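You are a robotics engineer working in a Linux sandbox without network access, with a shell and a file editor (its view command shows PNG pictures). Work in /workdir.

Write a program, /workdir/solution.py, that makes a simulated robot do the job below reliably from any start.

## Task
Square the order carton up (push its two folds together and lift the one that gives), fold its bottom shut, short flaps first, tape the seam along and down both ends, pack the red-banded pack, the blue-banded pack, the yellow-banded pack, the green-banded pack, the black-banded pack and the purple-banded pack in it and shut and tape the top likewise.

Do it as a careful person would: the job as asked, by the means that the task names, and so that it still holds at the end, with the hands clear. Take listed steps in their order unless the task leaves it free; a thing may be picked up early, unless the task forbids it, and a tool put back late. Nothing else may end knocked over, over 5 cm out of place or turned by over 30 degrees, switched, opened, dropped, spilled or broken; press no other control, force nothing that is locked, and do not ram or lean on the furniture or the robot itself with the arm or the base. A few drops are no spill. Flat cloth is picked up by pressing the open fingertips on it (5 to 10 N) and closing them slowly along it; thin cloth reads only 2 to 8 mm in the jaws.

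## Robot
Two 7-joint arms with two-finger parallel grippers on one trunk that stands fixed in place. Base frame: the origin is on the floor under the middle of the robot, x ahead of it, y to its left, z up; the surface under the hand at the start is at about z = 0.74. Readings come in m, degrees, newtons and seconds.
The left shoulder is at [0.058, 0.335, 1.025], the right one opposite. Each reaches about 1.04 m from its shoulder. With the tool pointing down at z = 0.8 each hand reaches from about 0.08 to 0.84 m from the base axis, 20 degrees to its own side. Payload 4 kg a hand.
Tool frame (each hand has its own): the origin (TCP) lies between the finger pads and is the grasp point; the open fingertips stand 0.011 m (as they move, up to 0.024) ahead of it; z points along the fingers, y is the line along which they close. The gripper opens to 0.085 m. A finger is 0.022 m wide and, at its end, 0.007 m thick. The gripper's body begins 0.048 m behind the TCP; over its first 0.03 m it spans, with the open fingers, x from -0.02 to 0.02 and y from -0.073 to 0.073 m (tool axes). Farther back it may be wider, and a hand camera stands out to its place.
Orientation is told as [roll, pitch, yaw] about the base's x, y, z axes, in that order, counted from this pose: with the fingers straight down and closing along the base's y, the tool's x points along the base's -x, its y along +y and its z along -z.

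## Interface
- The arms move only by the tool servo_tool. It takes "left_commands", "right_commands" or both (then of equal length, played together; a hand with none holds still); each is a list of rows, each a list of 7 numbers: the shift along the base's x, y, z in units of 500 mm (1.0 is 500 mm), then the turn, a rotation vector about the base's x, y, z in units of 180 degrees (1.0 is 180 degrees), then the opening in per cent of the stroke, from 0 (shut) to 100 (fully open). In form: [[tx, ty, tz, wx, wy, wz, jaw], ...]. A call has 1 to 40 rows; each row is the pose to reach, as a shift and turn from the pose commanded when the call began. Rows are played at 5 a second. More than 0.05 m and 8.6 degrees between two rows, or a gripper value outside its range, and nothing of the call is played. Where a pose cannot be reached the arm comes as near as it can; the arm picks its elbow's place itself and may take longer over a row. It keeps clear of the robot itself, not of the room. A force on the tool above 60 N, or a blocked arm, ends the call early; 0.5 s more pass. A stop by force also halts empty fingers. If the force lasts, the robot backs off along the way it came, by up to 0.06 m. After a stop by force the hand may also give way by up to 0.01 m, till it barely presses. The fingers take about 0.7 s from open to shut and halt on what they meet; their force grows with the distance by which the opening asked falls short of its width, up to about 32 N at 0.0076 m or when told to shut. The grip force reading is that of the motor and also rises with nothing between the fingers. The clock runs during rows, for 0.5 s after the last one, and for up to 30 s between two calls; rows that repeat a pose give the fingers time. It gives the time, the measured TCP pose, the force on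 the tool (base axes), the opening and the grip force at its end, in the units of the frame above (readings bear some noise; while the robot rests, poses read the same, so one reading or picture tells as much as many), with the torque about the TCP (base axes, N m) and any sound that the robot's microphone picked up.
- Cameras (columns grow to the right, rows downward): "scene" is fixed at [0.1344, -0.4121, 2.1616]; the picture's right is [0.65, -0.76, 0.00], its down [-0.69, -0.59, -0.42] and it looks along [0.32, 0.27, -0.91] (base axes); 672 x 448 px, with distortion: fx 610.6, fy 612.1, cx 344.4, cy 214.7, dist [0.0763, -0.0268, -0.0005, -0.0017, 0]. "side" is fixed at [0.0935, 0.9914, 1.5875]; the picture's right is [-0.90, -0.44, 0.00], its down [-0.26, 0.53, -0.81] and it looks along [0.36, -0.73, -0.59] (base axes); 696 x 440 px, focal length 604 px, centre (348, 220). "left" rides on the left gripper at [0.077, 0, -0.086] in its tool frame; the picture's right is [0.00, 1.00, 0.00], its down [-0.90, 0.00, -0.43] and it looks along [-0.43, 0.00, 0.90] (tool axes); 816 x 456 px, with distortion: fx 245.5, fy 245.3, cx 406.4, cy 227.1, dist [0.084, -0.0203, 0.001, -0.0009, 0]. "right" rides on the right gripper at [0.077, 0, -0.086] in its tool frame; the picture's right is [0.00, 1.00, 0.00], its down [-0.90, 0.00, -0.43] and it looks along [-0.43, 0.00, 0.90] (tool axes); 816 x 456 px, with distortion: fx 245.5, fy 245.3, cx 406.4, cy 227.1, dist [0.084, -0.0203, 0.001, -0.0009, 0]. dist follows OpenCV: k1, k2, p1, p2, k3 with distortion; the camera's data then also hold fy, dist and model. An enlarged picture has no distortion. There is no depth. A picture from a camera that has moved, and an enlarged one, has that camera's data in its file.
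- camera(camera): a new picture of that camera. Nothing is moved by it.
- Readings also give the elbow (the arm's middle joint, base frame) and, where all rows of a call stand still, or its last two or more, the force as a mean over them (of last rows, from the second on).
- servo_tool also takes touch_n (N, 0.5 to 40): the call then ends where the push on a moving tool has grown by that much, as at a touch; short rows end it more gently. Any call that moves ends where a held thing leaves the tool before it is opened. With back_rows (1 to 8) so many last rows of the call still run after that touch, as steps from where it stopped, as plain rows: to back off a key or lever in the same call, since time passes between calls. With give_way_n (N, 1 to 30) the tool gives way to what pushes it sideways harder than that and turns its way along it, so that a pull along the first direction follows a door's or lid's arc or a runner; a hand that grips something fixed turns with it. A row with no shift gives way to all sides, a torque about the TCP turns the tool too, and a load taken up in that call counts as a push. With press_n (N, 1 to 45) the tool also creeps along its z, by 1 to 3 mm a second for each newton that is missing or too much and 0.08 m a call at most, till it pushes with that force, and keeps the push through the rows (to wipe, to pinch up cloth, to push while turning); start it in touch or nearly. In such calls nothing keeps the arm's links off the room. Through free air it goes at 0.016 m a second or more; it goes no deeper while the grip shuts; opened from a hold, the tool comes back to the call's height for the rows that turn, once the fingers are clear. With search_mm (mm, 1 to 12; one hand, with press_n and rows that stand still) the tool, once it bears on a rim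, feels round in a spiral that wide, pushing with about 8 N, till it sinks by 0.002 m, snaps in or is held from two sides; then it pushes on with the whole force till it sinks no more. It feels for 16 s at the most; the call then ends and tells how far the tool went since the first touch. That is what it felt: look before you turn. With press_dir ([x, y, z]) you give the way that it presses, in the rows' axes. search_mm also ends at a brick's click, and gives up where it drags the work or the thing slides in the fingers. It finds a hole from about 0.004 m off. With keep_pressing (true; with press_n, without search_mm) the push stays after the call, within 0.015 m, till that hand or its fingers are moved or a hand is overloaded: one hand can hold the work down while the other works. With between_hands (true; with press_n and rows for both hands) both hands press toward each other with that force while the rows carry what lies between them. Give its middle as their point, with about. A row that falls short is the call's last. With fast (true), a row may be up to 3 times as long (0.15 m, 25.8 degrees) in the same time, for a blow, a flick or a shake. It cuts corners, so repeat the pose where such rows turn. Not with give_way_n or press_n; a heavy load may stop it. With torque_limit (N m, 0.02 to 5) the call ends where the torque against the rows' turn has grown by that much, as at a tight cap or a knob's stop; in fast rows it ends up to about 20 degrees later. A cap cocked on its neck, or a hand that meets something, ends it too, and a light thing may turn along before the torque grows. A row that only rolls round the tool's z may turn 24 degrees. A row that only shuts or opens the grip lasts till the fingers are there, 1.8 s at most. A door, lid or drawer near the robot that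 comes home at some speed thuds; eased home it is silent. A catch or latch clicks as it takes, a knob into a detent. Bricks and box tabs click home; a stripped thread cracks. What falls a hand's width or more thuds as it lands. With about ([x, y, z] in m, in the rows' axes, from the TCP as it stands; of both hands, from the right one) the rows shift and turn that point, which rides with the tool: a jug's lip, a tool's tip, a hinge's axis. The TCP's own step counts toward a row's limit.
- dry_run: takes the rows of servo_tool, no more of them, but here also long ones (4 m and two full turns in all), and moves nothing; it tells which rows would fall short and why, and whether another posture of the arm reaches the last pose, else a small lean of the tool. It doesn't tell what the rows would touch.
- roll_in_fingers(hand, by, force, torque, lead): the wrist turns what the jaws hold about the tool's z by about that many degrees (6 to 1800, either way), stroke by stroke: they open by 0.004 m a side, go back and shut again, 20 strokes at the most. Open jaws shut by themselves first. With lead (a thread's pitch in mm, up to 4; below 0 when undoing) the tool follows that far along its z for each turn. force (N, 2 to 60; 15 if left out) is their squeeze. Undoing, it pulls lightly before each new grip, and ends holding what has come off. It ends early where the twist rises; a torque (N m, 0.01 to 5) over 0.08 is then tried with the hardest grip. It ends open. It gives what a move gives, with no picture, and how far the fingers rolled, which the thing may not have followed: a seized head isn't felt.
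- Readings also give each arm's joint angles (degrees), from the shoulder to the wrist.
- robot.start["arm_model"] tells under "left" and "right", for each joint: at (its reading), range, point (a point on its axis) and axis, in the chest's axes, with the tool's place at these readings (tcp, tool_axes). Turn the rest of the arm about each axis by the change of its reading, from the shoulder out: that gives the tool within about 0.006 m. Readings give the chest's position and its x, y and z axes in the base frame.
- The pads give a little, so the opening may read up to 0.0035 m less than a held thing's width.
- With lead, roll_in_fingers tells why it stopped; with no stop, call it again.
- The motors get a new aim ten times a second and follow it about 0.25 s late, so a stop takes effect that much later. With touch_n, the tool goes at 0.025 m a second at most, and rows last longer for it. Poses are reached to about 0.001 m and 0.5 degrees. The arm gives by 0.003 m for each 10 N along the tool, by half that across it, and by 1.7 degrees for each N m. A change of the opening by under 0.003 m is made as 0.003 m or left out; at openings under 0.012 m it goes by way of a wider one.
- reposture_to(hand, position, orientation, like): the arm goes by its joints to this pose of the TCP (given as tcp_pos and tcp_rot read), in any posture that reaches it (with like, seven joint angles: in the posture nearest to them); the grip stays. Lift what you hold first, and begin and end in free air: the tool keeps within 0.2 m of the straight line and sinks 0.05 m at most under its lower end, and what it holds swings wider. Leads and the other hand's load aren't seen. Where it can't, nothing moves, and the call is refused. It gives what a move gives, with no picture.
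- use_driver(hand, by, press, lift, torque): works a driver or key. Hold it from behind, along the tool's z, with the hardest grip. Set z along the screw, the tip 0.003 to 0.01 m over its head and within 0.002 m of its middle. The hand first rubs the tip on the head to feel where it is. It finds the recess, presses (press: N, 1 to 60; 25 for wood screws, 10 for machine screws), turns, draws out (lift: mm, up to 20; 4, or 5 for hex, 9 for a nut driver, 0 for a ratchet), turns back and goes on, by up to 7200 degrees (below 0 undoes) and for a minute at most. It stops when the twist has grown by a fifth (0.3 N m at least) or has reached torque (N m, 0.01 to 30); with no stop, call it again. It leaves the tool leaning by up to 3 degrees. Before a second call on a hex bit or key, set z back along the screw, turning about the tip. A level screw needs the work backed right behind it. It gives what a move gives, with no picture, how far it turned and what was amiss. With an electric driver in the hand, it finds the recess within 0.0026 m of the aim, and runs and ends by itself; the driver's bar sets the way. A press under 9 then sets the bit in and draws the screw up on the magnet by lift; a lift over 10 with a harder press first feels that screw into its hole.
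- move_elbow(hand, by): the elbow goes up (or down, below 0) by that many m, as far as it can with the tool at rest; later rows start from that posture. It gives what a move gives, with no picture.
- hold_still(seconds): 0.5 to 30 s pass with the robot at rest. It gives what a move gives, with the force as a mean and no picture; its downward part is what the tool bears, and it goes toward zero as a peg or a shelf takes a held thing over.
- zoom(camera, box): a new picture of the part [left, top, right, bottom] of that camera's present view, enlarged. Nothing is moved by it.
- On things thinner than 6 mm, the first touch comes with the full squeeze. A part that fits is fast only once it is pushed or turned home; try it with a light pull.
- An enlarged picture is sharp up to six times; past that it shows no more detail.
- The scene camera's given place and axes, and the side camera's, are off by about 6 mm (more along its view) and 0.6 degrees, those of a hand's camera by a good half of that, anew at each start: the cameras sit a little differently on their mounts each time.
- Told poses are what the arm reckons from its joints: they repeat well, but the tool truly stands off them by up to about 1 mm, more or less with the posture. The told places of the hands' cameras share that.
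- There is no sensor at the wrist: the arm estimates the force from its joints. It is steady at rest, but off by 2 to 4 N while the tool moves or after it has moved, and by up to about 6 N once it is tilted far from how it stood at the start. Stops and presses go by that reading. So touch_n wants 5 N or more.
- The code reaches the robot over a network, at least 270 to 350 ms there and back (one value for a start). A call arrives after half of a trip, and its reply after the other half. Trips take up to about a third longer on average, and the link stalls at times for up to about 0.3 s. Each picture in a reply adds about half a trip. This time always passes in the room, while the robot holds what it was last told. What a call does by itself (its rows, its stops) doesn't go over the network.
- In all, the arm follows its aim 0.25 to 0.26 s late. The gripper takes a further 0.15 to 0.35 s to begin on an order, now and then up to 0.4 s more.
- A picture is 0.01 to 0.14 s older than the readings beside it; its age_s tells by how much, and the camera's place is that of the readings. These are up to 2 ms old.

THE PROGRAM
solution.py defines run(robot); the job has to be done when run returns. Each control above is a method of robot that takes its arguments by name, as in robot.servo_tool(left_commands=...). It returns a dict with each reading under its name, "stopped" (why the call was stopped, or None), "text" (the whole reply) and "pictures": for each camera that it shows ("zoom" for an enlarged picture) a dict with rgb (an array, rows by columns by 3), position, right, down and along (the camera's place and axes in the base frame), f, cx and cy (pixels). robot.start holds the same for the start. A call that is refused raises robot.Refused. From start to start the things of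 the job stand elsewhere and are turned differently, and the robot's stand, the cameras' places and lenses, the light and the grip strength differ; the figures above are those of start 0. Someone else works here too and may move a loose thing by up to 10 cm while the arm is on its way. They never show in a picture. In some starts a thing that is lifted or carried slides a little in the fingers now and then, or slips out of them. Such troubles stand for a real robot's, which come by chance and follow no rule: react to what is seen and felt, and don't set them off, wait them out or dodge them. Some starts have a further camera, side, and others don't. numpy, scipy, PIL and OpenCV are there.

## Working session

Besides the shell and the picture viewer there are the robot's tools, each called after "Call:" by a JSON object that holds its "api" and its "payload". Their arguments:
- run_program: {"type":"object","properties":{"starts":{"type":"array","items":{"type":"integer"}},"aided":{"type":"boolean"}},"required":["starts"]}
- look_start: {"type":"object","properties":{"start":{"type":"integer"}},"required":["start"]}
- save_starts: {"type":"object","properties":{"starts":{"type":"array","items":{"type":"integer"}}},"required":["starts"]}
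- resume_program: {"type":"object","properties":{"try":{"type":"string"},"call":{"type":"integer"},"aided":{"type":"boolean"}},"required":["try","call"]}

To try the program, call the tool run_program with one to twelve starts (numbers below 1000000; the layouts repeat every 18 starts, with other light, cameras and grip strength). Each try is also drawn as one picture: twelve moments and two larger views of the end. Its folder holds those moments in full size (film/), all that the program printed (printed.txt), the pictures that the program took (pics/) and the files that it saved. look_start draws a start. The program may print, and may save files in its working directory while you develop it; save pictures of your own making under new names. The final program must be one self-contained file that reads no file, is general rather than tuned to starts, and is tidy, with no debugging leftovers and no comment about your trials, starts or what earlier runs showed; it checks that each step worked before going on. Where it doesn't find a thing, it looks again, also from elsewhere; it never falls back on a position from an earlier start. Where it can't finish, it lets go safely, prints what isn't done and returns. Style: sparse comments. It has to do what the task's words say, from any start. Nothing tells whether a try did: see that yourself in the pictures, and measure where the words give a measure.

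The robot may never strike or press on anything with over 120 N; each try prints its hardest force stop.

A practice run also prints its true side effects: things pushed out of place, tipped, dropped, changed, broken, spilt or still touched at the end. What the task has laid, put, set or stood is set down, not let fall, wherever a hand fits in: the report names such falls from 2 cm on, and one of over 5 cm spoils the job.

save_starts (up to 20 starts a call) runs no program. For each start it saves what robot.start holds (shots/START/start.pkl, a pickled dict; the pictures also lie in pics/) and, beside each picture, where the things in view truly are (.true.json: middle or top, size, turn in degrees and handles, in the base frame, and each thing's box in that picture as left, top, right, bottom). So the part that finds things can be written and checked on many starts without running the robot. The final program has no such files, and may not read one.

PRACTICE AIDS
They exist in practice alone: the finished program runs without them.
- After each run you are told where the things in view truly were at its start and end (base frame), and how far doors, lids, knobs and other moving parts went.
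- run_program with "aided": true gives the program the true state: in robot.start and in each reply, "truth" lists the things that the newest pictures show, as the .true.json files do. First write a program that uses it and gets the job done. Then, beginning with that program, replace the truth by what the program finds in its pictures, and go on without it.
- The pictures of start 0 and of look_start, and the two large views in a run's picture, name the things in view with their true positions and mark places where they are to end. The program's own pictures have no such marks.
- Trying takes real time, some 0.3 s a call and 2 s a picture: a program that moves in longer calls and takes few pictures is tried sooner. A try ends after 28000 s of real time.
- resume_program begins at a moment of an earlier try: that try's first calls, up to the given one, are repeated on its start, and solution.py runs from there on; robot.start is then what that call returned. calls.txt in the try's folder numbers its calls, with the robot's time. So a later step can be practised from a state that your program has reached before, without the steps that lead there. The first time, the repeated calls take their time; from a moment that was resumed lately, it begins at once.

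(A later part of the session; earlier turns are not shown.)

Call:
{"api": "run_program", "payload": {"starts": [36,19,22,25], "aided": true}}

```text
start 36: the program ran to its end; ended at 1081 s after 357 calls; force stops 0; side effects: none; picture: runs/061_start36/film.png
truly, at the start (base frame, m): order carton middle [0.595, 0.02, 0.742], turned -90.0 degrees; red-banded pack middle [0.457, 0.276, 0.765], turned 0.0 degrees; order carton inside top [0.533, 0.02, 0.833], turned -90.0 degrees; blue-banded pack middle [0.542, 0.276, 0.765], turned 0.0 degrees; yellow-banded pack middle [0.627, 0.276, 0.765], turned 0.0 degrees; green-banded pack middle [0.712, 0.276, 0.765], turned 0.0 degrees; black-banded pack middle [0.515, -0.51, 0.765], turned 90.0 degrees; purple-banded pack middle [0.725, -0.51, 0.765], turned 90.0 degrees; order carton back bottom flap middle [0.481, -0.16, 0.752], turned to 0.0 degrees (shut 90.0, open 0.0); order carton back wall middle [0.595, -0.16, 0.752], turned to 178.0 degrees (shut 90.0, open 0.0); order carton front bottom flap middle [0.481, 0.02, 0.742], turned to 0.0 degrees (shut 90.0, open 0.0); order carton left bottom flap middle [0.485, 0.04, 0.749], turned to 0.0 degrees (shut 90.0, open 0.0); order carton left wall middle [0.595, 0.04, 0.749], turned to 2.0 degrees (shut 90.0, open 0.0); order carton back top flap middle [0.709, -0.16, 0.752], turned to 0.0 degrees (shut 90.0, open 0.0); red tape gun middle [0.594, -0.374, 0.769], turned 0.0 degrees
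truly, at the end (base frame, m): order carton middle [0.535, -0.055, 0.81], turned 146.0 degrees; red-banded pack middle [0.615, 0.079, 0.771], turned -136.0 degrees; order carton inside top [0.585, 0.022, 0.748], turned 146.0 degrees; blue-banded pack middle [0.54, -0.025, 0.771], turned 60.0 degrees; yellow-banded pack middle [0.576, 0.03, 0.772], turned 65.0 degrees; green-banded pack middle [0.52, 0.065, 0.822], turned 159.0 degrees; black-banded pack middle [0.654, -0.024, 0.797], turned 150.0 degrees; purple-banded pack middle [0.58, 0.02, 0.821], turned 147.0 degrees; order carton right top flap middle [0.529, 0.061, 0.874], turned to 89.9 degrees (shut 90.0, open 0.0); red tape gun middle [0.601, -0.374, 0.769], turned 0.0 degrees; order carton right wall middle [0.49, 0.085, 0.81], turned to 88.1 degrees (shut 90.0, open 0.0); order carton back top flap middle [0.606, 0.064, 0.878], turned to 90.2 degrees (shut 90.0, open 0.0); order carton front top flap middle [0.56, -0.017, 0.878], turned to 90.2 degrees (shut 90.0, open 0.0); order carton back wall middle [0.631, 0.102, 0.81], turned to 91.9 degrees (shut 90.0, open 0.0); yellow hose plug middle [0.435, 0.632, 0.748], turned -180.0 degrees; order carton left top flap middle [0.637, -0.014, 0.874], turned to 89.9 degrees (shut 90.0, open 0.0)
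truly, parts that move: order carton back bottom flap turns from 90 (shut) to 0 (open) degrees: 0 at the start, 0 to 90.3 on the way, 90 at the end; order carton back wall turns from 90 (shut) to 0 (open) degrees: 178 at the start, 45 to 178 on the way, 91.9 at the end; order carton front bottom flap turns from 90 (shut) to 0 (open) degrees: 0 at the start, 0 to 90.4 on the way, 90 at the end; order carton left bottom flap turns from 90 (shut) to 0 (open) degrees: 0 at the start, -0.2 to 99.4 on the way, 89.7 at the end; order carton left wall turns from 90 (shut) to 0 (open) degrees: 2 at the start, 2 to 135 on the way, 88.1 at the end; order carton back top flap turns from 90 (shut) to 0 (open) degrees: 0 at the start, 0 to 90.3 on the way, 90.2 at the end; order carton left top flap turns from 90 (shut) to 0 (open) degrees: 0 at the start, 0 to 102.3 on the way, 89.9 at the end; order carton front top flap turns from 90 (shut) to 0 (open) degrees: 0 at the start, -1.5 to 90.4 on the way, 90.2 at the end
18@353 troubles 0

start 19: the program ran to its end; ended at 1433 s after 510 calls; force stops 0; side effects: none; picture: runs/061_start19/film.png
truly, at the start (base frame, m): order carton middle [0.495, 0.07, 0.742], turned -90.0 degrees; red-banded pack middle [0.357, 0.326, 0.765], turned 0.0 degrees; order carton inside top [0.433, 0.07, 0.833], turned -90.0 degrees; blue-banded pack middle [0.442, 0.326, 0.765], turned 0.0 degrees; yellow-banded pack middle [0.527, 0.326, 0.765], turned 0.0 degrees; green-banded pack middle [0.612, 0.326, 0.765], turned 0.0 degrees; black-banded pack middle [0.414, -0.46, 0.765], turned 90.0 degrees; purple-banded pack middle [0.624, -0.46, 0.765], turned 90.0 degrees; order carton back wall middle [0.495, -0.11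, 0.752], turned to 178.0 degrees (shut 90.0, open 0.0); red tape gun middle [0.494, -0.325, 0.769], turned 0.0 degrees; order carton back top flap middle [0.609, -0.11, 0.752], turned to 0.0 degrees (shut 90.0, open 0.0); order carton back bottom flap middle [0.381, -0.11, 0.752], turned to 0.0 degrees (shut 90.0, open 0.0); order carton left bottom flap middle [0.385, 0.09, 0.749], turned to 0.0 degrees (shut 90.0, open 0.0); order carton left wall middle [0.495, 0.09, 0.749], turned to 2.0 degrees (shut 90.0, open 0.0); order carton front bottom flap middle [0.381, 0.07, 0.742], turned to 0.0 degrees (shut 90.0, open 0.0); order carton front top flap middle [0.609, 0.07, 0.742], turned to 0.0 degrees (shut 90.0, open 0.0)
truly, at the end (base frame, m): order carton middle [0.506, -0.008, 0.81], turned 154.0 degrees; red-banded pack middle [0.57, 0.135, 0.772], turned -117.0 degrees; order carton inside top [0.546, 0.074, 0.748], turned 154.0 degrees; blue-banded pack middle [0.517, 0.016, 0.772], turned 65.0 degrees; yellow-banded pack middle [0.547, 0.075, 0.772], turned 64.0 degrees; green-banded pack middle [0.471, 0.11, 0.819], turned 155.0 degrees; black-banded pack middle [0.616, 0.038, 0.822], turned 124.0 degrees; purple-banded pack middle [0.544, 0.076, 0.821], turned 155.0 degrees; order carton right top flap middle [0.484, 0.106, 0.874], turned to 90.0 degrees (shut 90.0, open 0.0); red tape gun middle [0.492, -0.325, 0.769], turned 0.0 degrees; order carton back top flap middle [0.561, 0.118, 0.878], turned to 90.2 degrees (shut 90.0, open 0.0); order carton right wall middle [0.443, 0.124, 0.81], turned to 88.1 degrees (shut 90.0, open 0.0); order carton back wall middle [0.581, 0.16, 0.81], turned to 91.9 degrees (shut 90.0, open 0.0); order carton front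 top flap middle [0.526, 0.033, 0.878], turned to 90.2 degrees (shut 90.0, open 0.0); order carton left top flap middle [0.602, 0.046, 0.874], turned to 90.0 degrees (shut 90.0, open 0.0); order carton back bottom flap middle [0.561, 0.118, 0.742], turned to 90.0 degrees (shut 90.0, open 0.0)
truly, parts that move: order carton back wall turns from 90 (shut) to 0 (open) degrees: 178 at the start, 45 to 178 on the way, 91.9 at the end; order carton back top flap turns from 90 (shut) to 0 (open) degrees: 0 at the start, 0 to 90.3 on the way, 90.2 at the end; order carton back bottom flap turns from 90 (shut) to 0 (open) degrees: 0 at the start, 0 to 90.3 on the way, 90 at the end; order carton left bottom flap turns from 90 (shut) to 0 (open) degrees: 0 at the start, -0.1 to 99.5 on the way, 89.7 at the end; order carton left wall turns from 90 (shut) to 0 (open) degrees: 2 at the start, 2 to 135 on the way, 88.1 at the end; order carton front bottom flap turns from 90 (shut) to 0 (open) degrees: 0 at the start, 0 to 90.4 on the way, 90 at the end; order carton front top flap turns from 90 (shut) to 0 (open) degrees: 0 at the start, -0.7 to 90.4 on the way, 90.2 at the end; order carton left top flap turns from 90 (shut) to 0 (open) degrees: 0 at the start, 0 to 101.1 on the way, 90 at the end
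18@496 troubles 3

start 22: the program ran to its end; ended at 1420 s after 474 calls; force stops 0; side effects: none; picture: runs/061_start22/film.png
truly, at the start (base frame, m): order carton middle [0.628, 0.198, 0.742], turned -75.0 degrees; red-banded pack middle [0.446, 0.386, 0.765], turned 7.0 degrees; order carton inside top [0.568, 0.183, 0.833], turned -75.0 degrees; blue-banded pack middle [0.542, 0.426, 0.765], turned 0.0 degrees; yellow-banded pack middle [0.627, 0.426, 0.765], turned 0.0 degrees; green-banded pack middle [0.755, 0.436, 0.765], turned -1.0 degrees; black-banded pack middle [0.536, -0.395, 0.765], turned 92.0 degrees; purple-banded pack middle [0.777, -0.364, 0.765], turned 95.0 degrees; order carton back bottom flap middle [0.563, -0.004, 0.752], turned to 0.0 degrees (shut 90.0, open 0.0); order carton left bottom flap middle [0.517, 0.19, 0.749], turned to 0.0 degrees (shut 90.0, open 0.0); order carton left wall middle [0.623, 0.218, 0.749], turned to 2.0 degrees (shut 90.0, open 0.0); order carton front bottom flap middle [0.518, 0.17, 0.742], turned to 0.0 degrees (shut 90.0, open 0.0); red tape gun middle [0.63, -0.215, 0.769], turned -4.0 degrees; order carton back wall middle [0.673, 0.024, 0.752], turned to 178.0 degrees (shut 90.0, open 0.0); order carton left top flap middle [0.729, 0.245, 0.749], turned to 0.0 degrees (shut 90.0, open 0.0); green hose plug middle [0.475, 0.717, 0.748], turned -180.0 degrees
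truly, at the end (base frame, m): order carton middle [0.541, -0.049, 0.81], turned 151.0 degrees; red-banded pack middle [0.61, 0.092, 0.771], turned -127.0 degrees; order carton inside top [0.586, 0.031, 0.748], turned 151.0 degrees; blue-banded pack middle [0.555, -0.027, 0.771], turned 63.0 degrees; yellow-banded pack middle [0.581, 0.032, 0.771], turned 72.0 degrees; green-banded pack middle [0.515, 0.068, 0.825], turned 150.0 degrees; black-banded pack middle [0.661, -0.007, 0.8], turned 151.0 degrees; purple-banded pack middle [0.588, 0.03, 0.82], turned 152.0 degrees; order carton right top flap middle [0.528, 0.064, 0.874], turned to 89.9 degrees (shut 90.0, open 0.0); order carton front top flap middle [0.564, -0.01, 0.878], turned to 90.2 degrees (shut 90.0, open 0.0); order carton right wall middle [0.488, 0.086, 0.81], turned to 89.6 degrees (shut 90.0, open 0.0); order carton back top flap middle [0.608, 0.071, 0.878], turned to 90.2 degrees (shut 90.0, open 0.0); red tape gun middle [0.635, -0.215, 0.769], turned -4.0 degrees; order carton back wall middle [0.63, 0.111, 0.81], turned to 90.4 degrees (shut 90.0, open 0.0); order carton left top flap middle [0.643, -0.002, 0.874], turned to 89.9 degrees (shut 90.0, open 0.0); order carton front bottom flap middle [0.564, -0.01, 0.742], turned to 90.0 degrees (shut 90.0, open 0.0)
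truly, parts that move: order carton back bottom flap turns from 90 (shut) to 0 (open) degrees: 0 at the start, 0 to 90.3 on the way, 90 at the end; order carton left bottom flap turns from 90 (shut) to 0 (open) degrees: 0 at the start, -0.2 to 98.7 on the way, 89.7 at the end; order carton left wall turns from 90 (shut) to 0 (open) degrees: 2 at the start, 2 to 135 on the way, 89.6 at the end; order carton front bottom flap turns from 90 (shut) to 0 (open) degrees: 0 at the start, 0 to 90.5 on the way, 90 at the end; order carton back wall turns from 90 (shut) to 0 (open) degrees: 178 at the start, 45 to 178 on the way, 90.4 at the end; order carton left top flap turns from 90 (shut) to 0 (open) degrees: 0 at the start, 0 to 103.2 on the way, 89.9 at the end; order carton front top flap turns from 90 (shut) to 0 (open) degrees: 0 at the start, -1.1 to 90.5 on the way, 90.2 at the end; order carton right bottom flap turns from 90 (shut) to 0 (open) degrees: -0 at the start, -0 to 100.6 on the way, 89.7 at the end
18@470 troubles 2

start 25: the program ran to its end; ended at 1511 s after 542 calls; force stops 0; side effects: none; picture: runs/061_start25/film.png
truly, at the start (base frame, m): order carton middle [0.675, 0.189, 0.742], turned -105.0 degrees; red-banded pack middle [0.548, 0.457, 0.765], turned 10.0 degrees; order carton inside top [0.615, 0.205, 0.833], turned -105.0 degrees; blue-banded pack middle [0.642, 0.426, 0.765], turned 0.0 degrees; yellow-banded pack middle [0.724, 0.465, 0.765], turned 1.0 degrees; green-banded pack middle [0.823, 0.462, 0.765], turned -1.0 degrees; black-banded pack middle [0.601, -0.37, 0.765], turned 96.0 degrees; purple-banded pack middle [0.896, -0.379, 0.765], turned 58.0 degrees; order carton left bottom flap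 middle [0.574, 0.237, 0.749], turned to 0.0 degrees (shut 90.0, open 0.0); order carton front bottom flap middle [0.565, 0.218, 0.742], turned to 0.0 degrees (shut 90.0, open 0.0); order carton left wall middle [0.681, 0.208, 0.749], turned to 2.0 degrees (shut 90.0, open 0.0); order carton back bottom flap middle [0.519, 0.044, 0.752], turned to 0.0 degrees (shut 90.0, open 0.0); green hose plug middle [0.575, 0.717, 0.748], turned -180.0 degrees; order carton back wall middle [0.629, 0.015, 0.752], turned to 178.0 degrees (shut 90.0, open 0.0); white hose plug middle [0.655, 0.712, 0.748], turned -180.0 degrees
truly, at the end (base frame, m): order carton middle [0.557, -0.049, 0.81], turned 148.0 degrees; red-banded pack middle [0.639, 0.084, 0.771], turned -131.0 degrees; order carton inside top [0.606, 0.028, 0.748], turned 148.0 degrees; blue-banded pack middle [0.57, -0.027, 0.771], turned 60.0 degrees; yellow-banded pack middle [0.604, 0.028, 0.771], turned 66.0 degrees; green-banded pack middle [0.539, 0.069, 0.824], turned 149.0 degrees; purple-banded pack middle [0.606, 0.028, 0.82], turned 149.0 degrees; order carton right top flap middle [0.549, 0.066, 0.874], turned to 90.0 degrees (shut 90.0, open 0.0); order carton right wall middle [0.51, 0.089, 0.81], turned to 88.4 degrees (shut 90.0, open 0.0); order carton front top flap middle [0.581, -0.011, 0.878], turned to 90.2 degrees (shut 90.0, open 0.0); order carton back top flap middle [0.627, 0.07, 0.878], turned to 90.2 degrees (shut 90.0, open 0.0); order carton back wall middle [0.651, 0.108, 0.81], turned to 91.6 degrees (shut 90.0, open 0.0); order carton left top flap middle [0.659, -0.007, 0.874], turned to 90.0 degrees (shut 90.0, open 0.0)
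truly, parts that move: order carton left bottom flap turns from 90 (shut) to 0 (open) degrees: 0 at the start, -0.1 to 99.3 on the way, 89.7 at the end; order carton front bottom flap turns from 90 (shut) to 0 (open) degrees: 0 at the start, 0 to 90.5 on the way, 90 at the end; order carton left wall turns from 90 (shut) to 0 (open) degrees: 2 at the start, 2 to 135 on the way, 88.4 at the end; order carton back bottom flap turns from 90 (shut) to 0 (open) degrees: 0 at the start, 0 to 90.3 on the way, 90 at the end; order carton back wall turns from 90 (shut) to 0 (open) degrees: 178 at the start, 45 to 178 on the way, 91.6 at the end; order carton left top flap turns from 90 (shut) to 0 (open) degrees: 0 at the start, 0 to 101.6 on the way, 90 at the end; order carton front top flap turns from 90 (shut) to 0 (open) degrees: 0 at the start, -0.7 to 90.4 on the way, 90.2 at the end; order carton back top flap turns from 90 (shut) to 0 (open) degrees: 0 at the start, 0 to 90.3 on the way, 90.2 at the end
18@538 troubles 3
```

```bash
cd /workdir; for s in 36 19 22 25; do echo "-- $s"; grep -B2 "TROUBLE\|WOULD" runs/061_start$s/log.txt | grep -v "^--\|  C #\|elbow\|swing" | sed 's/  */ /g' | cut -c1-140; done
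```

```text
-- 36
-- 19
 #162 servo the right upper arm leant on something, up to 28 N stopped in row 15 (right hand): the arm was blocked
TROUBLE stopped in row 15 (right hand): the arm was blocked tip_on_end:1254 turn:1241 quarter_turn:911 reach:1594
 #265 move_ heard: thud
TROUBLE the left hand lost its load pack:1460 stow:1437 reach:1594 reach:420
 gun [ 29. -0. -29.] 101
 see #435 roller [0.01 0. ] -14/0.0 (92)
TROUBLE the tape gun has shifted in the fingers tape:1380 run_tape:1334 require:34
-- 22
 see #291 l:black [ 0.537 -0.394] 3/0.0 (61) err [0.8 0.6] 0.6
TROUBLE the black pack cannot be made out pack:1460 stow:1436 take_pack:1419 find:1190
 see #379 l:purple [ 0.778 -0.363] 6/0.0 (46) err [0.5 0.8] 1.0
 see #381 l:purple [ 0.778 -0.363] 4/0.0 (60) err [0.6 1.3] -0.6
TROUBLE the purple pack cannot be made out pack:1460 stow:1436 take_pack:1419 find:1190
-- 25
 see #208 l:red [0.549 0.455] -79/0.0 (68) err [ 0.6 -2.4] 0.5
TROUBLE the red pack cannot be made out pack:1460 stow:1436 take_pack:1419 find:1190
 see #297 l:yellow [0.725 0.464] -87/0.0 (38) err [ 1.2 -0.6] 1.7
 see #299 l:yellow [0.725 0.465] -88/0.0 (55) err [ 1.4 -0.4] 1.1
TROUBLE the yellow pack cannot be made out pack:1460 stow:1436 take_pack:1419 find:1190
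 see #364 l:yellow [ 0.45 -0.42] 0/0.0 (0) err [-274. -885.] 89.0
TROUBLE the yellow pack cannot be made out pack:1460 stow:1436 take_pack:1419 find:1190
```

View /workdir/runs/061_start36/film.png

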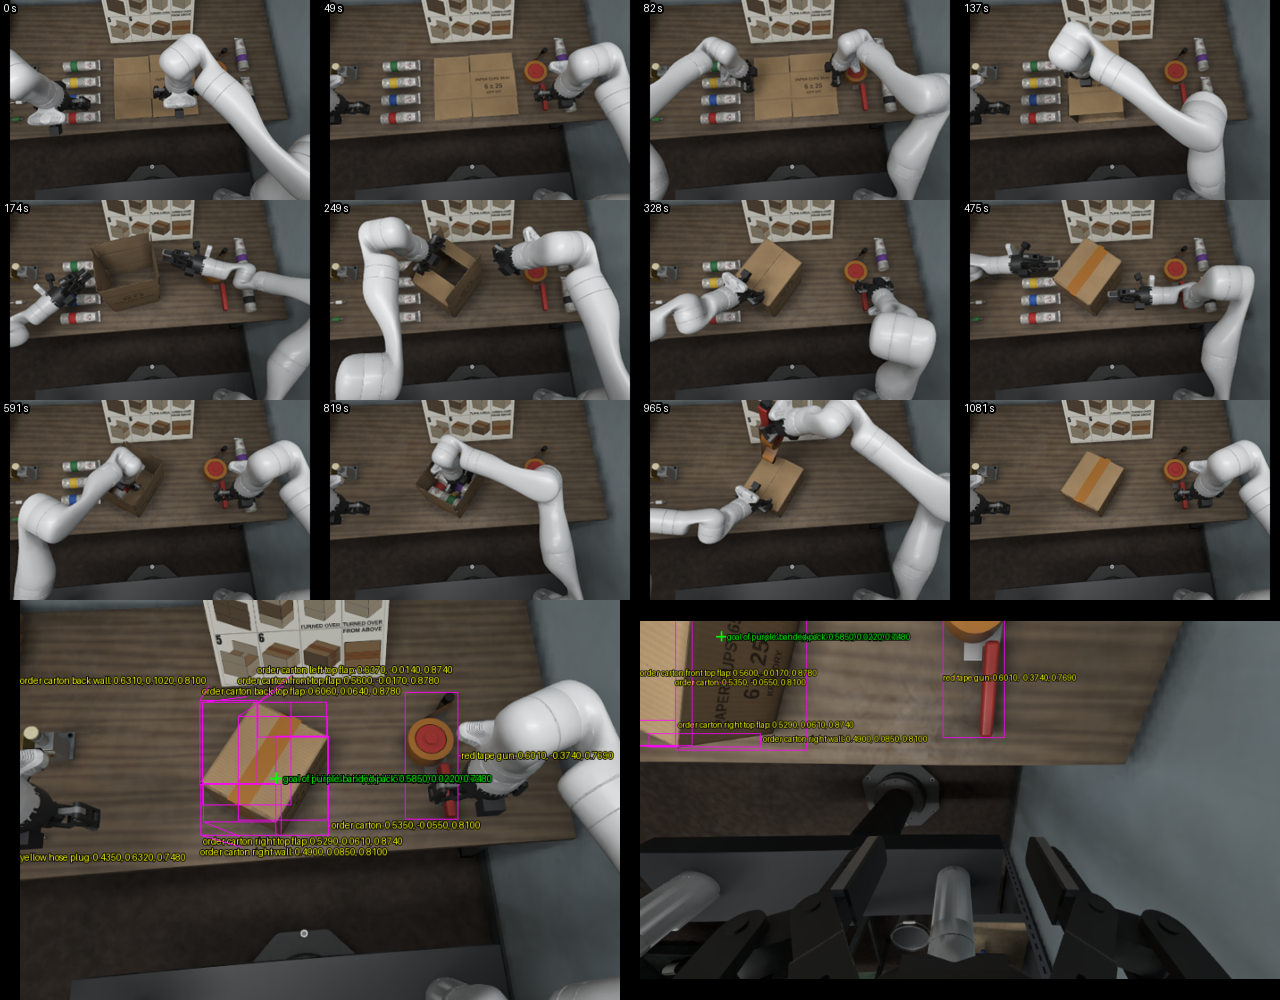

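```bash
cd /workdir; ls; wc -l dev/*.py; cat mk2; cat lg; cat dev/x.py
```

```text
__pycache__
dev
lg
mk
mk2
mont.py
off
off.log
pics
pr
runs
shots
solution.py
start0
tr.py
    10 dev/an1.py
   518 dev/core.py
   390 dev/core_v1.py
   142 dev/dbg.py
    25 dev/e1.py
     7 dev/e2.py
    11 dev/e3.py
    14 dev/e4.py
    10 dev/e5.py
     6 dev/e6.py
    90 dev/fake.py
    11 dev/fit.py
    13 dev/geo.py
     3 dev/hull.py
   413 dev/job.py
   297 dev/job_v1.py
    39 dev/kin.py
   176 dev/lib0.py
    10 dev/offall.py
    20 dev/p1.py
   300 dev/see.py
    27 dev/sh.py
   284 dev/steps.py
   263 dev/steps_v1.py
     8 dev/t1.py
    11 dev/t2.py
    14 dev/t3.py
    28 dev/t4.py
    18 dev/t5.py
    17 dev/t6.py
    10 dev/t7.py
     9 dev/x.py
  3194 total
#!/bin/bash
# mk2 [RUN STEP [STOP]] ; extra code from dev/x.py
cd /workdir; cat dev/core.py dev/see.py dev/steps.py dev/job.py dev/dbg.py dev/x.py > solution.py
if [ -n "$1" ] && [ "$1" != - ]; then echo "STATE='$(cat runs/$1/state$2.txt)'" >> solution.py; grep -h "^== $2 " runs/$1/log.txt; fi
if [ -n "$3" ]; then echo "STOP=$3" >> solution.py; fi
python3 -m py_compile solution.py
#!/bin/bash
# lg RUN [grep -v pattern]
for d in /workdir/runs/$1*; do echo "--- ${d##*/}"; grep -v "^  elbow\|^  swing\|${2:-zzzz}" $d/log.txt | sed 's/  */ /g; s/stopped in row/row/; s/the held thing left the tool/LEFT/' | cut -c1-${W:-130}; done
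def soft(name):
    f=getattr(Job,name)
    def g(j,*a):
        try: return f(j,*a)
        except Trouble as e:
            if 'has moved' not in str(e) and 'does not stand' not in str(e): raise
            log('WOULD FAIL',e); return j.view('right')
    setattr(Job,name,g)
soft('confirm'); soft('find_carton')
```

```bash
cd /workdir; cat dev/core.py
```

```text
"""Squares a carton, tapes its bottom, packs it and tapes its top."""
from collections import namedtuple
from contextlib import suppress
from copy import copy
from functools import partial

import cv2
import numpy as np
from scipy.optimize import least_squares
from scipy.spatial.transform import Rotation

X, Y, Z = np.eye(3)
DOWN = np.diag([-1.0, 1.0, -1.0])
SIDE, OTHER = {"left": 1, "right": -1}, {"left": "right", "right": "left"}
TABLE = 0.74

# Arm: upper arm, forearm, wrist to TCP; the mast stands behind the chest.
UPPER, FORE, HAND = 0.4208, 0.3143, 0.3095
MAST = np.array([-0.06, 0.0])
PAD = 0.011
ELBOW_IN, ELBOW_OUT = -0.05, 0.42
HAND_BALLS = np.array([(0, 0, -0.23, 0.05), (0.02, 0, -0.16, 0.07), (0.077, 0, -0.086, 0.025),
                       (0, 0, -0.08, 0.07), (0, 0.035, 0, 0.025), (0, -0.035, 0, 0.025)])

Plan = namedtuple("Plan", "q margin cost acts")


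class Trouble(Exception):
    pass


def require(condition, complaint):
    if not condition:
        raise Trouble(complaint)


def V(*values):
    return np.array(values, float)


def norm(v):
    return np.linalg.norm(v, axis=-1)


def unit(v):
    v = np.asarray(v, float)
    return v / np.maximum(norm(v), 1e-12)[..., None]


def sincos(degrees):
    return np.sin(np.radians(degrees)), np.cos(np.radians(degrees))


def rot(axis, degrees):
    return Rotation.from_rotvec(unit(axis) * np.radians(degrees)).as_matrix()


def rotvec(R):
    return Rotation.from_matrix(R).as_rotvec()


def heading(v):
    return np.degrees(np.arctan2(v[1], v[0]))


def wrap(degrees, period=360):
    return (degrees + period / 2) % period - period / 2


def pointing(fingers, camera):
    """Tool axes with the fingers along one direction and the camera toward another."""
    z = unit(fingers)
    x = unit(camera - z * (camera @ z))
    return np.column_stack([x, np.cross(z, x), z])


def leaning(toward, degrees, camera=None):
    s, c = sincos(degrees)
    return pointing(-toward * s - Z * c, toward if camera is None else camera)


def tip_length(jaw):
    return 0.0245 - 0.05715 * (1 - np.sqrt(1 - ((jaw * 0.000425 - 0.005) / 0.05715) ** 2))


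def tips_at(point, R, jaw, x=0.0, y=0.0):
    """Waypoint that puts the place (x, y) of the fingertips' end on a point."""
    return point - R @ V(x, y, tip_length(jaw)), R, jaw


def shifted(waypoint, by):
    return (waypoint[0] + by, *waypoint[1:])


def steps_between(a, b, step, turn):
    angle = np.degrees(norm(rotvec(b[1] @ a[1].T)))
    return max(1, int(np.ceil(max(norm(b[0] - a[0]) / step, angle / turn) - 1e-6)))


def between(a, b, count):
    turn = rotvec(b[1] @ a[1].T)
    return [(a[0] + f * (b[0] - a[0]), Rotation.from_rotvec(f * turn).as_matrix() @ a[1], *b[2:])
            for f in np.arange(1, count + 1) / count]


def filled(path):
    poses = [path[0]]
    for a, b in zip(path, path[1:]):
        poses += between(a, b, steps_between(a, b, 0.025, 5))
    return poses


def free_ways(a, b, side):
    """Ways from a to b: straight or bowed, rolling the hand one way round or the other."""
    axis = np.cross(a[1][:, 2], b[1][:, 2])
    tilt = np.degrees(np.arctan2(norm(axis), a[1][:, 2] @ b[1][:, 2]))
    roll = np.degrees(rotvec((rot(axis, tilt) @ a[1]).T @ b[1])[2])
    bows = 0 * Z, V(-0.02, 0, 0.1), V(-0.1, 0, 0.04), V(-0.02, 0.1 * side, 0.05)
    return [[(a[0] + f * (b[0] - a[0]) + 2 * np.sqrt(f - f * f) * bow, rot(axis, f * tilt) @ a[1] @ rot(Z, f * r), b[2])
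             for f in np.arange(1, 9) / 8]
            for bow in bows for r in (roll, roll - np.copysign(360, roll))]


def awkwardness(q):
    """A shoulder or wrist that is bent backward, or an elbow turned in, leaves few ways on."""
    return 12 * (q[1] < 0) + 25 * (q[5] < 0) + 0.15 * max(q[2] - 25, 0)


def merit(plan):
    return min(plan.margin, 20) - plan.cost - awkwardness(plan.q)


def thinned(plans):
    """The best plan for each posture."""
    return list({tuple(np.round(p.q / 15)): p for p in sorted(plans, key=merit)}.values())


class Arm:
    """Kinematics of one arm, for many postures at a time."""

    def __init__(self, model, chest, axes):
        self.zero = V(*model["at"])
        self.low, self.high = np.array(model["range"]).T
        self.points = np.array(model["point"]) @ axes + chest
        self.axes = unit(np.array(model["axis"]) @ axes)
        self.tcp = V(*model["tcp"]) @ axes + chest
        self.tool = (np.array(model["tool_axes"]) @ axes).T

    def forward(self, q):
        R, t = np.tile(np.eye(3), (len(q), 1, 1)), np.zeros((len(q), 3))
        points, axes = [], []
        for point, axis, angle in zip(self.points, self.axes, (q - self.zero).T):
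            points.append(R @ point + t)
            axes.append(R @ axis)
            s, c = sincos(angle[:, None, None])
            K = np.cross(np.eye(3), axis)
            R = R @ (np.eye(3) + s * K + (1 - c) * (K @ K))
            t = points[-1] - R @ point
        return R @ self.tcp + t, R @ self.tool, np.stack(points, 1), np.stack(axes, 1)

    def solve(self, q, pose, elbow=None, rounds=3):
        """Least joint motion to a pose, which is also how the arm follows its rows."""
        for _ in range(rounds):
            p, R, points, axes = self.forward(q)
            J = [np.cross(axes, p[:, None] - points), 0.3 * axes]
            e = [pose[0] - p, 0.3 * rotvec(pose[1] @ R.transpose(0, 2, 1))]
            if elbow is not None:
                J.append(0.1 * np.cross(axes, points[:, 3:4] - points) * (np.arange(7) < 3)[:, None])
                e.append(0.1 * (elbow - points[:, 3]))
            J, e = np.concatenate(J, 2), np.concatenate(e, 1)
            dq = np.linalg.solve(J @ J.transpose(0, 2, 1) + 2e-5 * np.eye(7), J @ e[..., None])[..., 0]
            q = q + np.degrees(dq * np.minimum(1, 0.3 / (abs(dq).max(1, keepdims=True) + 1e-9)))
        return q, norm(e[:, :6])

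    def postures(self, pose):
        shoulder = self.points[1]
        line = pose[0] - HAND * pose[1][:, 2] - shoulder
        along = (UPPER ** 2 - FORE ** 2 + line @ line) / (2 * norm(line))
        u = unit(line)
        up = unit(Z - u * u[2])
        s, c = sincos(np.arange(-80, 81, 10)[:, None])
        elbows = shoulder + along * u + np.sqrt(max(UPPER ** 2 - along ** 2, 1e-6)) * (c * up + s * np.cross(up, u))
        q = self.solve(np.tile(self.zero, (len(s), 1)), pose, elbows, 40)[0]
        q = np.where(wrap(q[:, 1:2]) > 0, q, q * V(1, -1, 1, 1, 1, 1, 1) + V(180, 0, 180, 0, 0, 0, 0))
        q = np.where(wrap(q[:, 5:6]) > 0, q, q * V(1, 1, 1, 1, 1, -1, 1) + V(0, 0, 0, 0, 180, 0, 180))
        return wrap(self.solve(q, pose, rounds=4)[0])

    def drawn_in(self, pose, most=0.69):
        """The pose, shifted level toward the shoulder as far as the arm needs."""
        line = pose[0] - HAND * pose[1][:, 2] - self.points[1]
        excess = norm(line[:2]) - np.sqrt(most ** 2 - line[2] ** 2)
        return shifted(pose, -max(excess, 0) * unit(line * V(1, 1, 0)))

    def slack(self, q):
        """Degrees left to the nearest joint's end."""
        return (np.minimum(q - self.low, self.high - q) * V(1, 1, 1, 3, 1, 2, 1)).min(1)

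    def bend(self, q):
        """Degrees from a straight shoulder or wrist, where the arm's way cannot be foreseen."""
        return 1 + abs(q[:, [1, 5]]).min(1)

    def balls(self, q, load):
        """Middles and radii of balls that cover the arm, the hand and its load."""
        p, R, points, _ = self.forward(q)
        links = [points[:, i] + f * (points[:, i + 2] - points[:, i]) for i in (1, 3) for f in (0.25, 0.5, 0.75, 1)]
        tool = V(*HAND_BALLS, *load)
        middles = np.concatenate([np.stack(links, 1), p[:, None] + tool[:, :3] @ R.transpose(0, 2, 1)], 1)
        return middles, np.r_[np.full(len(links), 0.05), tool[:, 3]]


class Bot:
    """Moves the hands through waypoints (position, axes, opening) given in the base frame."""

    def __init__(self, robot):
        self.robot = robot
        self.now = start = robot.start
        chest, axes = V(*start["chest position"]), np.array(start["chest axes"])
        self.arm = {h: Arm(start["arm_model"][h], chest, axes) for h in SIDE}
        self.aim = {h: (*self.pose(h), 100.0) for h in SIDE}
        self.load = {h: [] for h in SIDE}
        self.way_back = {}
        self.wall = -np.inf
        self.elbow_out = dict.fromkeys(SIDE, ELBOW_IN)
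        self.things = []
        self.heard = ""

    def pose(self, hand):
        R = Rotation.from_euler("xyz", self.now[hand + "_tcp_rot"], degrees=True).as_matrix()
        return V(*self.now[hand + "_tcp_pos"]), R @ DOWN

    def joints(self, hand):
        return np.array([self.now[hand + "_joint angles"]], float)

    def force(self, hand):
        return V(*self.now[hand + "_ft_force"])

    def width(self, hand):
        return self.now[hand + "_gripper_width"]

    def move(self, speed=0.2, turn=40, hold=0, touch=None, **paths):
        """Plays the hands' waypoints together; returns whether a touch ended them."""
        paths = {h: p if isinstance(p, list) else [p] for h, p in paths.items()}
        last, rows = dict(self.aim), {h: [] for h in SIDE}
        for i in range(max(map(len, paths.values()))):
            goal = {h: paths[h][i] if i < len(paths.get(h, ())) else last[h] for h in SIDE}
            count = max(steps_between(last[h], goal[h], speed / 5, turn / 5) for h in SIDE)
            for h in SIDE:
                rows[h] += between(last[h], goal[h], count)
            last = goal
        rows = {h: r + r[-1:] * hold for h, r in rows.items()}
        hands, stops = list(paths), 0
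        self.heard = ""
        while rows["left"]:
            done = self.play({h: rows[h][:40] for h in hands}, touch)
            rows = {h: r[done:] for h, r in rows.items()}
            stopped = self.now["stopped"]
            self.check_loads()
            if stopped and "as much as was asked" in stopped:
                return True
            if stopped:
                stops += 1
                if "left the tool" not in stopped or stops > 6:
                    raise Trouble(stopped.split(";")[0])
                hands = list(SIDE)
                count = max(steps_between(self.aim[h], rows[h][0], speed / 5, turn / 5) for h in SIDE)
                rows = {h: between(self.aim[h], r[0], count) + r[1:] for h, r in rows.items()}
        return False

    def play(self, rows, touch):
        """One call; returns how many rows were played."""
        commands = {"touch_n": touch} if touch else {}
        for h, poses in rows.items():
            p0, R0, _ = self.aim[h]
            commands[h + "_commands"] = [np.r_[(p - p0) / 0.5, rotvec(R @ R0.T) / np.pi, jaw].tolist()
                                         for p, R, jaw in poses]
        self.now = self.robot.servo_tool(**commands)
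        text, stopped = self.now["text"], self.now["stopped"]
        self.heard += " ".join(line for line in text.splitlines() if line.startswith("heard"))
        done = len(poses)
        if stopped:
            words = stopped.split()
            done = int(words[3].strip(":,")) - 1 if words[:3] == ["stopped", "in", "row"] else done - 1
        for h, poses in rows.items():
            self.aim[h] = poses[min(done, len(poses) - 1)]
        if stopped or "hand out of reach" in text:
            self.aim = {h: (*self.pose(h), self.aim[h][2]) for h in SIDE}
        if not stopped and "hand out of reach" in text:
            raise Trouble("a pose is out of reach")
        return done

    def check_loads(self):
        for h in SIDE:
            if self.load[h] and (h + " hand): the held thing left" in (self.now["stopped"] or "") or self.width(h) < 0.012):
                self.now = self.robot.hold_still(seconds=1)
                if self.width(h) < 0.012 or self.now[h + "_gripper_force"] < 3:
                    self.load[h] = []
                    raise Trouble("the %s hand lost its load" % h)

    def shift(self, speed=0.2, hold=0, **by):
        self.move(speed, hold=hold, **{h: shifted(self.aim[h], d) for h, d in by.items()})

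    def grip(self, hand, jaw):
        self.move(hold=2, **{hand: (*self.aim[hand][:2], jaw)})

    def room(self, hand, q, travelling=True):
        """Least clearance of the arm in mm; on free ways the things on the table count too."""
        middles, radii = self.arm[hand].balls(q, self.load[hand])
        elbow = 0.25 * np.minimum(SIDE[hand] * middles[:, 3:4, 1] - self.elbow_out[hand], middles[:, 3:4, 2] - TABLE - 0.3) + radii
        gaps = [middles[..., 1] - self.wall, np.minimum(norm(middles[..., :2] - MAST) - 0.06, elbow)]
        if travelling:
            other = OTHER[hand]
            theirs, their_radii = self.arm[other].balls(self.joints(other), self.load[other])
            gaps.append((norm(middles[:, :, None] - theirs[0]) - their_radii).min(2) - 0.01)
            gaps.append(middles[..., 2] - TABLE - 0.06)
            gaps += [thing.distance(middles) for thing in self.things]
        return 1000 * (np.array(gaps) - radii).min(2)

    def margin(self, hand, q, allowance):
        room = self.room(hand, q, False) if allowance is None else self.room(hand, q) + allowance
        return np.minimum(self.arm[hand].slack(q), room.min(0))

    def foresee(self, hand, q, path, allowance=None):
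        """Worst margin (degrees or mm) along a path for each posture, and the postures at its end."""
        arm, margins = self.arm[hand], []
        for pose in filled(path):
            after, miss = arm.solve(q, pose)
            margins += [self.margin(hand, after, allowance), 40 - abs(after - q).max(1), 50 - 2e4 * miss, arm.bend(after)]
            q = after
        return np.min(margins, 0), q

    def swung(self, hand, plans, goals, allowance):
        """The plans, carried on by the joints straight to each of these postures."""
        more = []
        for plan in plans:
            ways = np.linspace(plan.q + 0 * goals, goals, 21).reshape(-1, 7)
            tcp = self.arm[hand].forward(ways)[0].reshape(21, -1, 3)
            stray = norm(tcp - np.linspace(tcp[0], tcp[-1], 21)).max(0)
            sink = np.minimum(tcp[0, :, 2], tcp[-1, :, 2]) - tcp[..., 2].min(0)
            room = self.margin(hand, ways, allowance).reshape(21, -1).min(0)
            margins = np.min([room, 1000 * (0.19 - stray), 1000 * (0.05 - sink)], 0)
            more += [Plan(q, min(m, plan.margin), plan.cost + 2 + 0.01 * norm(q - plan.q), plan.acts + [(self.swing, q)])
                     for q, m in zip(goals, margins) if m > 0]
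        return thinned(more)

    def elbowed(self, hand, plans, pose, allowance):
        """The plans, and each followed by raising or lowering the elbow, which stays on its side of the top."""
        arm, more = self.arm[hand], list(plans)
        for step in (8, -8) if plans else ():
            q = np.array([p.q for p in plans])
            margins = np.array([p.margin for p in plans])
            shoulder, elbow, wrist = arm.forward(q)[2][:, 1::2].transpose(1, 0, 2)
            across = unit(np.cross(wrist - shoulder, Z))
            aside = ((elbow - shoulder) * across).sum(1)
            for k in range(1, 11):
                place = shoulder + Rotation.from_rotvec(unit(wrist - shoulder) * np.radians(step * k)).apply(elbow - shoulder)
                q = arm.solve(arm.solve(q, pose, place)[0], pose, rounds=1)[0]
                sure = np.minimum(abs(aside), ((place - shoulder) * across).sum(1) * np.sign(aside)) > 0.015
                margins = np.where(sure, np.min([margins, self.margin(hand, q, allowance), arm.bend(q)], 0), -1)
                more += [Plan(q[i], margins[i], p.cost + 1 + 0.1 * k, p.acts + [(self.elbow_to, place[i, 2])])
                         for i, p in enumerate(plans) if margins[i] > 0]
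        return thinned(more)

    def followed(self, hand, plans, path, allowance=None, acts=(), cost=0):
        """The plans that can go on along a path."""
        if not plans:
            return []
        margins, ends = self.foresee(hand, np.array([p.q for p in plans]), path, allowance)
        return [Plan(q, min(m, p.margin), p.cost + cost, p.acts + list(acts))
                for p, m, q in zip(plans, margins, ends) if m > 0]

    def travelled(self, hand, plans, start, goal, effort, allowance=None):
        """The plans, carried on through free air; more effort brings in the elbow and longer ways."""
        ways = free_ways(start, goal, SIDE[hand])[:1 if effort < 2 else 2 if allowance is None else None]
        if effort >= 2:
            plans = self.elbowed(hand, plans, start, allowance)
        plans = thinned([p for i, way in enumerate(ways)
                         for p in self.followed(hand, plans, [start] + way, allowance, [(self.glide, way)], 0.3 * i)])
        return self.elbowed(hand, plans, goal, allowance) if effort else plans

    def onward(self, hand, plans, paths, effort):
        """The plans from which all the paths can be run, with the margin that is left for that."""
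        plans = self.followed(hand, plans, paths[0], acts=[None])
        for before, path in zip(paths, paths[1:]):
            plans = self.followed(hand, self.travelled(hand, plans, before[-1], path[0], effort + 1), path)
        return [p._replace(acts=p.acts[:p.acts.index(None)]) for p in plans]

    def plans(self, hand, paths, goals, effort, allowance):
        """Ways to the first path; efforts 3 to 5 swing by the joints at the goal, at the start or all the way."""
        plans, start = self.present(hand), self.aim[hand]
        if effort >= 4:
            plans = self.swung(hand, plans, self.arm[hand].postures(start) if effort == 4 else goals, allowance)
        if effort < 5:
            plans = self.travelled(hand, plans, start, paths[0][0], effort, allowance)
        if effort == 3:
            plans = self.swung(hand, sorted(plans, key=merit)[-3:], goals, allowance)
        return self.onward(hand, plans, paths, effort)

    def present(self, hand):
        return [Plan(self.joints(hand)[0], 99, 0, [])]

    def reach(self, hand, *paths, detour=True):
        """Goes through free air to the first path's start, in a posture that suits all the paths."""
        paths = [p if isinstance(p, list) else [p] for p in paths]
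        goals = self.arm[hand].postures(paths[0][0])
        efforts = [0, 1, 2, 3, 4] if self.load[hand] else [0, 1, 2, 5, 3, 4]
        for _ in range(7):
            ends = np.minimum(self.room(hand, self.joints(hand)), self.room(hand, goals).max(1, keepdims=True))
            allowance, found = np.maximum(0, 16 - ends), []
            for effort in efforts:
                if not any(p.margin > 9 and awkwardness(p.q) < 3 for p, _ in found):
                    found += [(p, effort) for p in self.plans(hand, paths, goals, effort, allowance)]
            if detour and not self.load[hand] and not any(p.margin > 5 and awkwardness(p.q) < 5 for p, _ in found):
                self.park(hand)
                detour = False
                continue
            if not found:
                break
            best, effort = max(found, key=lambda f: merit(f[0]))
            try:
                if not self.carry_out(hand, best.acts, allowance):
                    continue
            except self.robot.Refused:
                efforts.remove(effort)
                continue
            if best.acts[-1][0] != self.glide:
                self.move(**{hand: paths[0][0]})
            if any(p.margin > min(7, best.margin / 2) for p in self.onward(hand, self.present(hand), paths, effort)):
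                return
        raise Trouble("the %s arm finds no clear way" % hand)

    def comfort(self, hand, *paths):
        """The margin with which the paths can be run from the best posture."""
        plans = [Plan(q, 99, 0, []) for q in self.arm[hand].postures(paths[0][0])]
        return max([min(p.margin, 25) for p in self.onward(hand, plans, paths, 1)], default=0)

    def clearance(self, path):
        """Millimetres between the hand and the things on the table."""
        middles = np.array([p + HAND_BALLS[:, :3] @ R.T for p, R, _ in path])
        return 1000 * min([(thing.distance(middles) - HAND_BALLS[:, 3]).min() for thing in self.things], default=1)

    def easiest(self, hand, options):
        """The first of these paths that the arm runs with ease, or else the least cramped."""
        margins = []
        for path in options:
            clearance = self.clearance(path)
            margins.append(min(clearance, self.comfort(hand, path)) if clearance > 0 else clearance)
            if margins[-1] > 15:
                break
        require(max(margins) > 0, "the %s hand has no room" % hand)
        return options[np.argmax(margins)]

    def park(self, hand):
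        place = V(0.42, max(0.34 * SIDE[hand], self.wall + 0.22), 1.06)
        if norm(self.aim[hand][0] - place) > 0.005:
            self.reach(hand, (place, pointing(-Z, X), 100), detour=False)

    def rise(self, hand, height):
        p, R, jaw = self.aim[hand]
        jaw = jaw if self.load[hand] else max(jaw, 40)
        self.grip(hand, jaw)
        self.move(0.1, **{hand: self.arm[hand].drawn_in((V(*p[:2], max(p[2] + 0.02, height)), R, jaw), 0.72)})

    def pick(self, hand, grasp, widths, load):
        """Goes down to a grasp with open jaws, which then have to shut to within the widths."""
        self.move(0.1, **{hand: shifted(grasp, 0.045 * unit(self.aim[hand][0] - grasp[0]))})
        require(not self.move(0.025, touch=15, **{hand: grasp}), "something is in the %s hand's way" % hand)
        self.grip(hand, 0)
        if not widths[0] < self.width(hand) < widths[1]:
            self.grip(hand, grasp[2])
            raise Trouble("the %s hand missed its grasp" % hand)
        self.load[hand] = load

    def lay_back(self, hand):
        *way, rest, away = self.way_back[hand]
        self.reach(hand, way + [rest])
        self.move(0.1, **{hand: way + [shifted(rest, 0.025 * Z)]})
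        self.move(0.025, touch=15, **{hand: rest})
        self.load[hand] = []
        self.grip(hand, away[2])
        self.move(0.15, **{hand: away})

    def ease(self, hand, path):
        """Moves the elbow, with the hand at rest, if the path needs it."""
        aim = self.aim[hand]
        plans = self.followed(hand, self.elbowed(hand, self.present(hand), aim, None), [aim] + path)
        require(plans, "the %s arm cannot go on" % hand)
        for act, what in max(plans, key=merit).acts:
            act(hand, what)
            self.move(**{hand: aim})

    def carry_out(self, hand, acts, allowance):
        """Stops short, and says so, where the arm stands too differently from the plan."""
        for act, what in acts:
            if act == self.glide and not self.followed(hand, self.present(hand), [self.aim[hand]] + what, allowance):
                return False
            act(hand, what)
        return True

    def glide(self, hand, way):
        self.move(**{hand: way})

    def elbow_to(self, hand, height):
        by = height - self.now[hand + "_elbow"][2]
        self.settle(hand, self.robot.move_elbow(hand=hand, by=float(by + np.copysign(0.004, by))))

    def swing(self, hand, q):
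        p, R = self.arm[hand].forward(q[None])[:2]
        angles = Rotation.from_matrix(R[0] @ DOWN).as_euler("xyz", degrees=True)
        self.settle(hand, self.robot.reposture_to(hand=hand, position=p[0].tolist(),
                                                  orientation=angles.tolist(), like=q.tolist()))

    def settle(self, hand, reply):
        self.now = reply
        for h in SIDE if reply["stopped"] else [hand]:
            self.aim[h] = (*self.pose(h), self.aim[h][2])
        self.check_loads()
        if reply["stopped"]:
            raise Trouble(reply["stopped"].split(";")[0])
```

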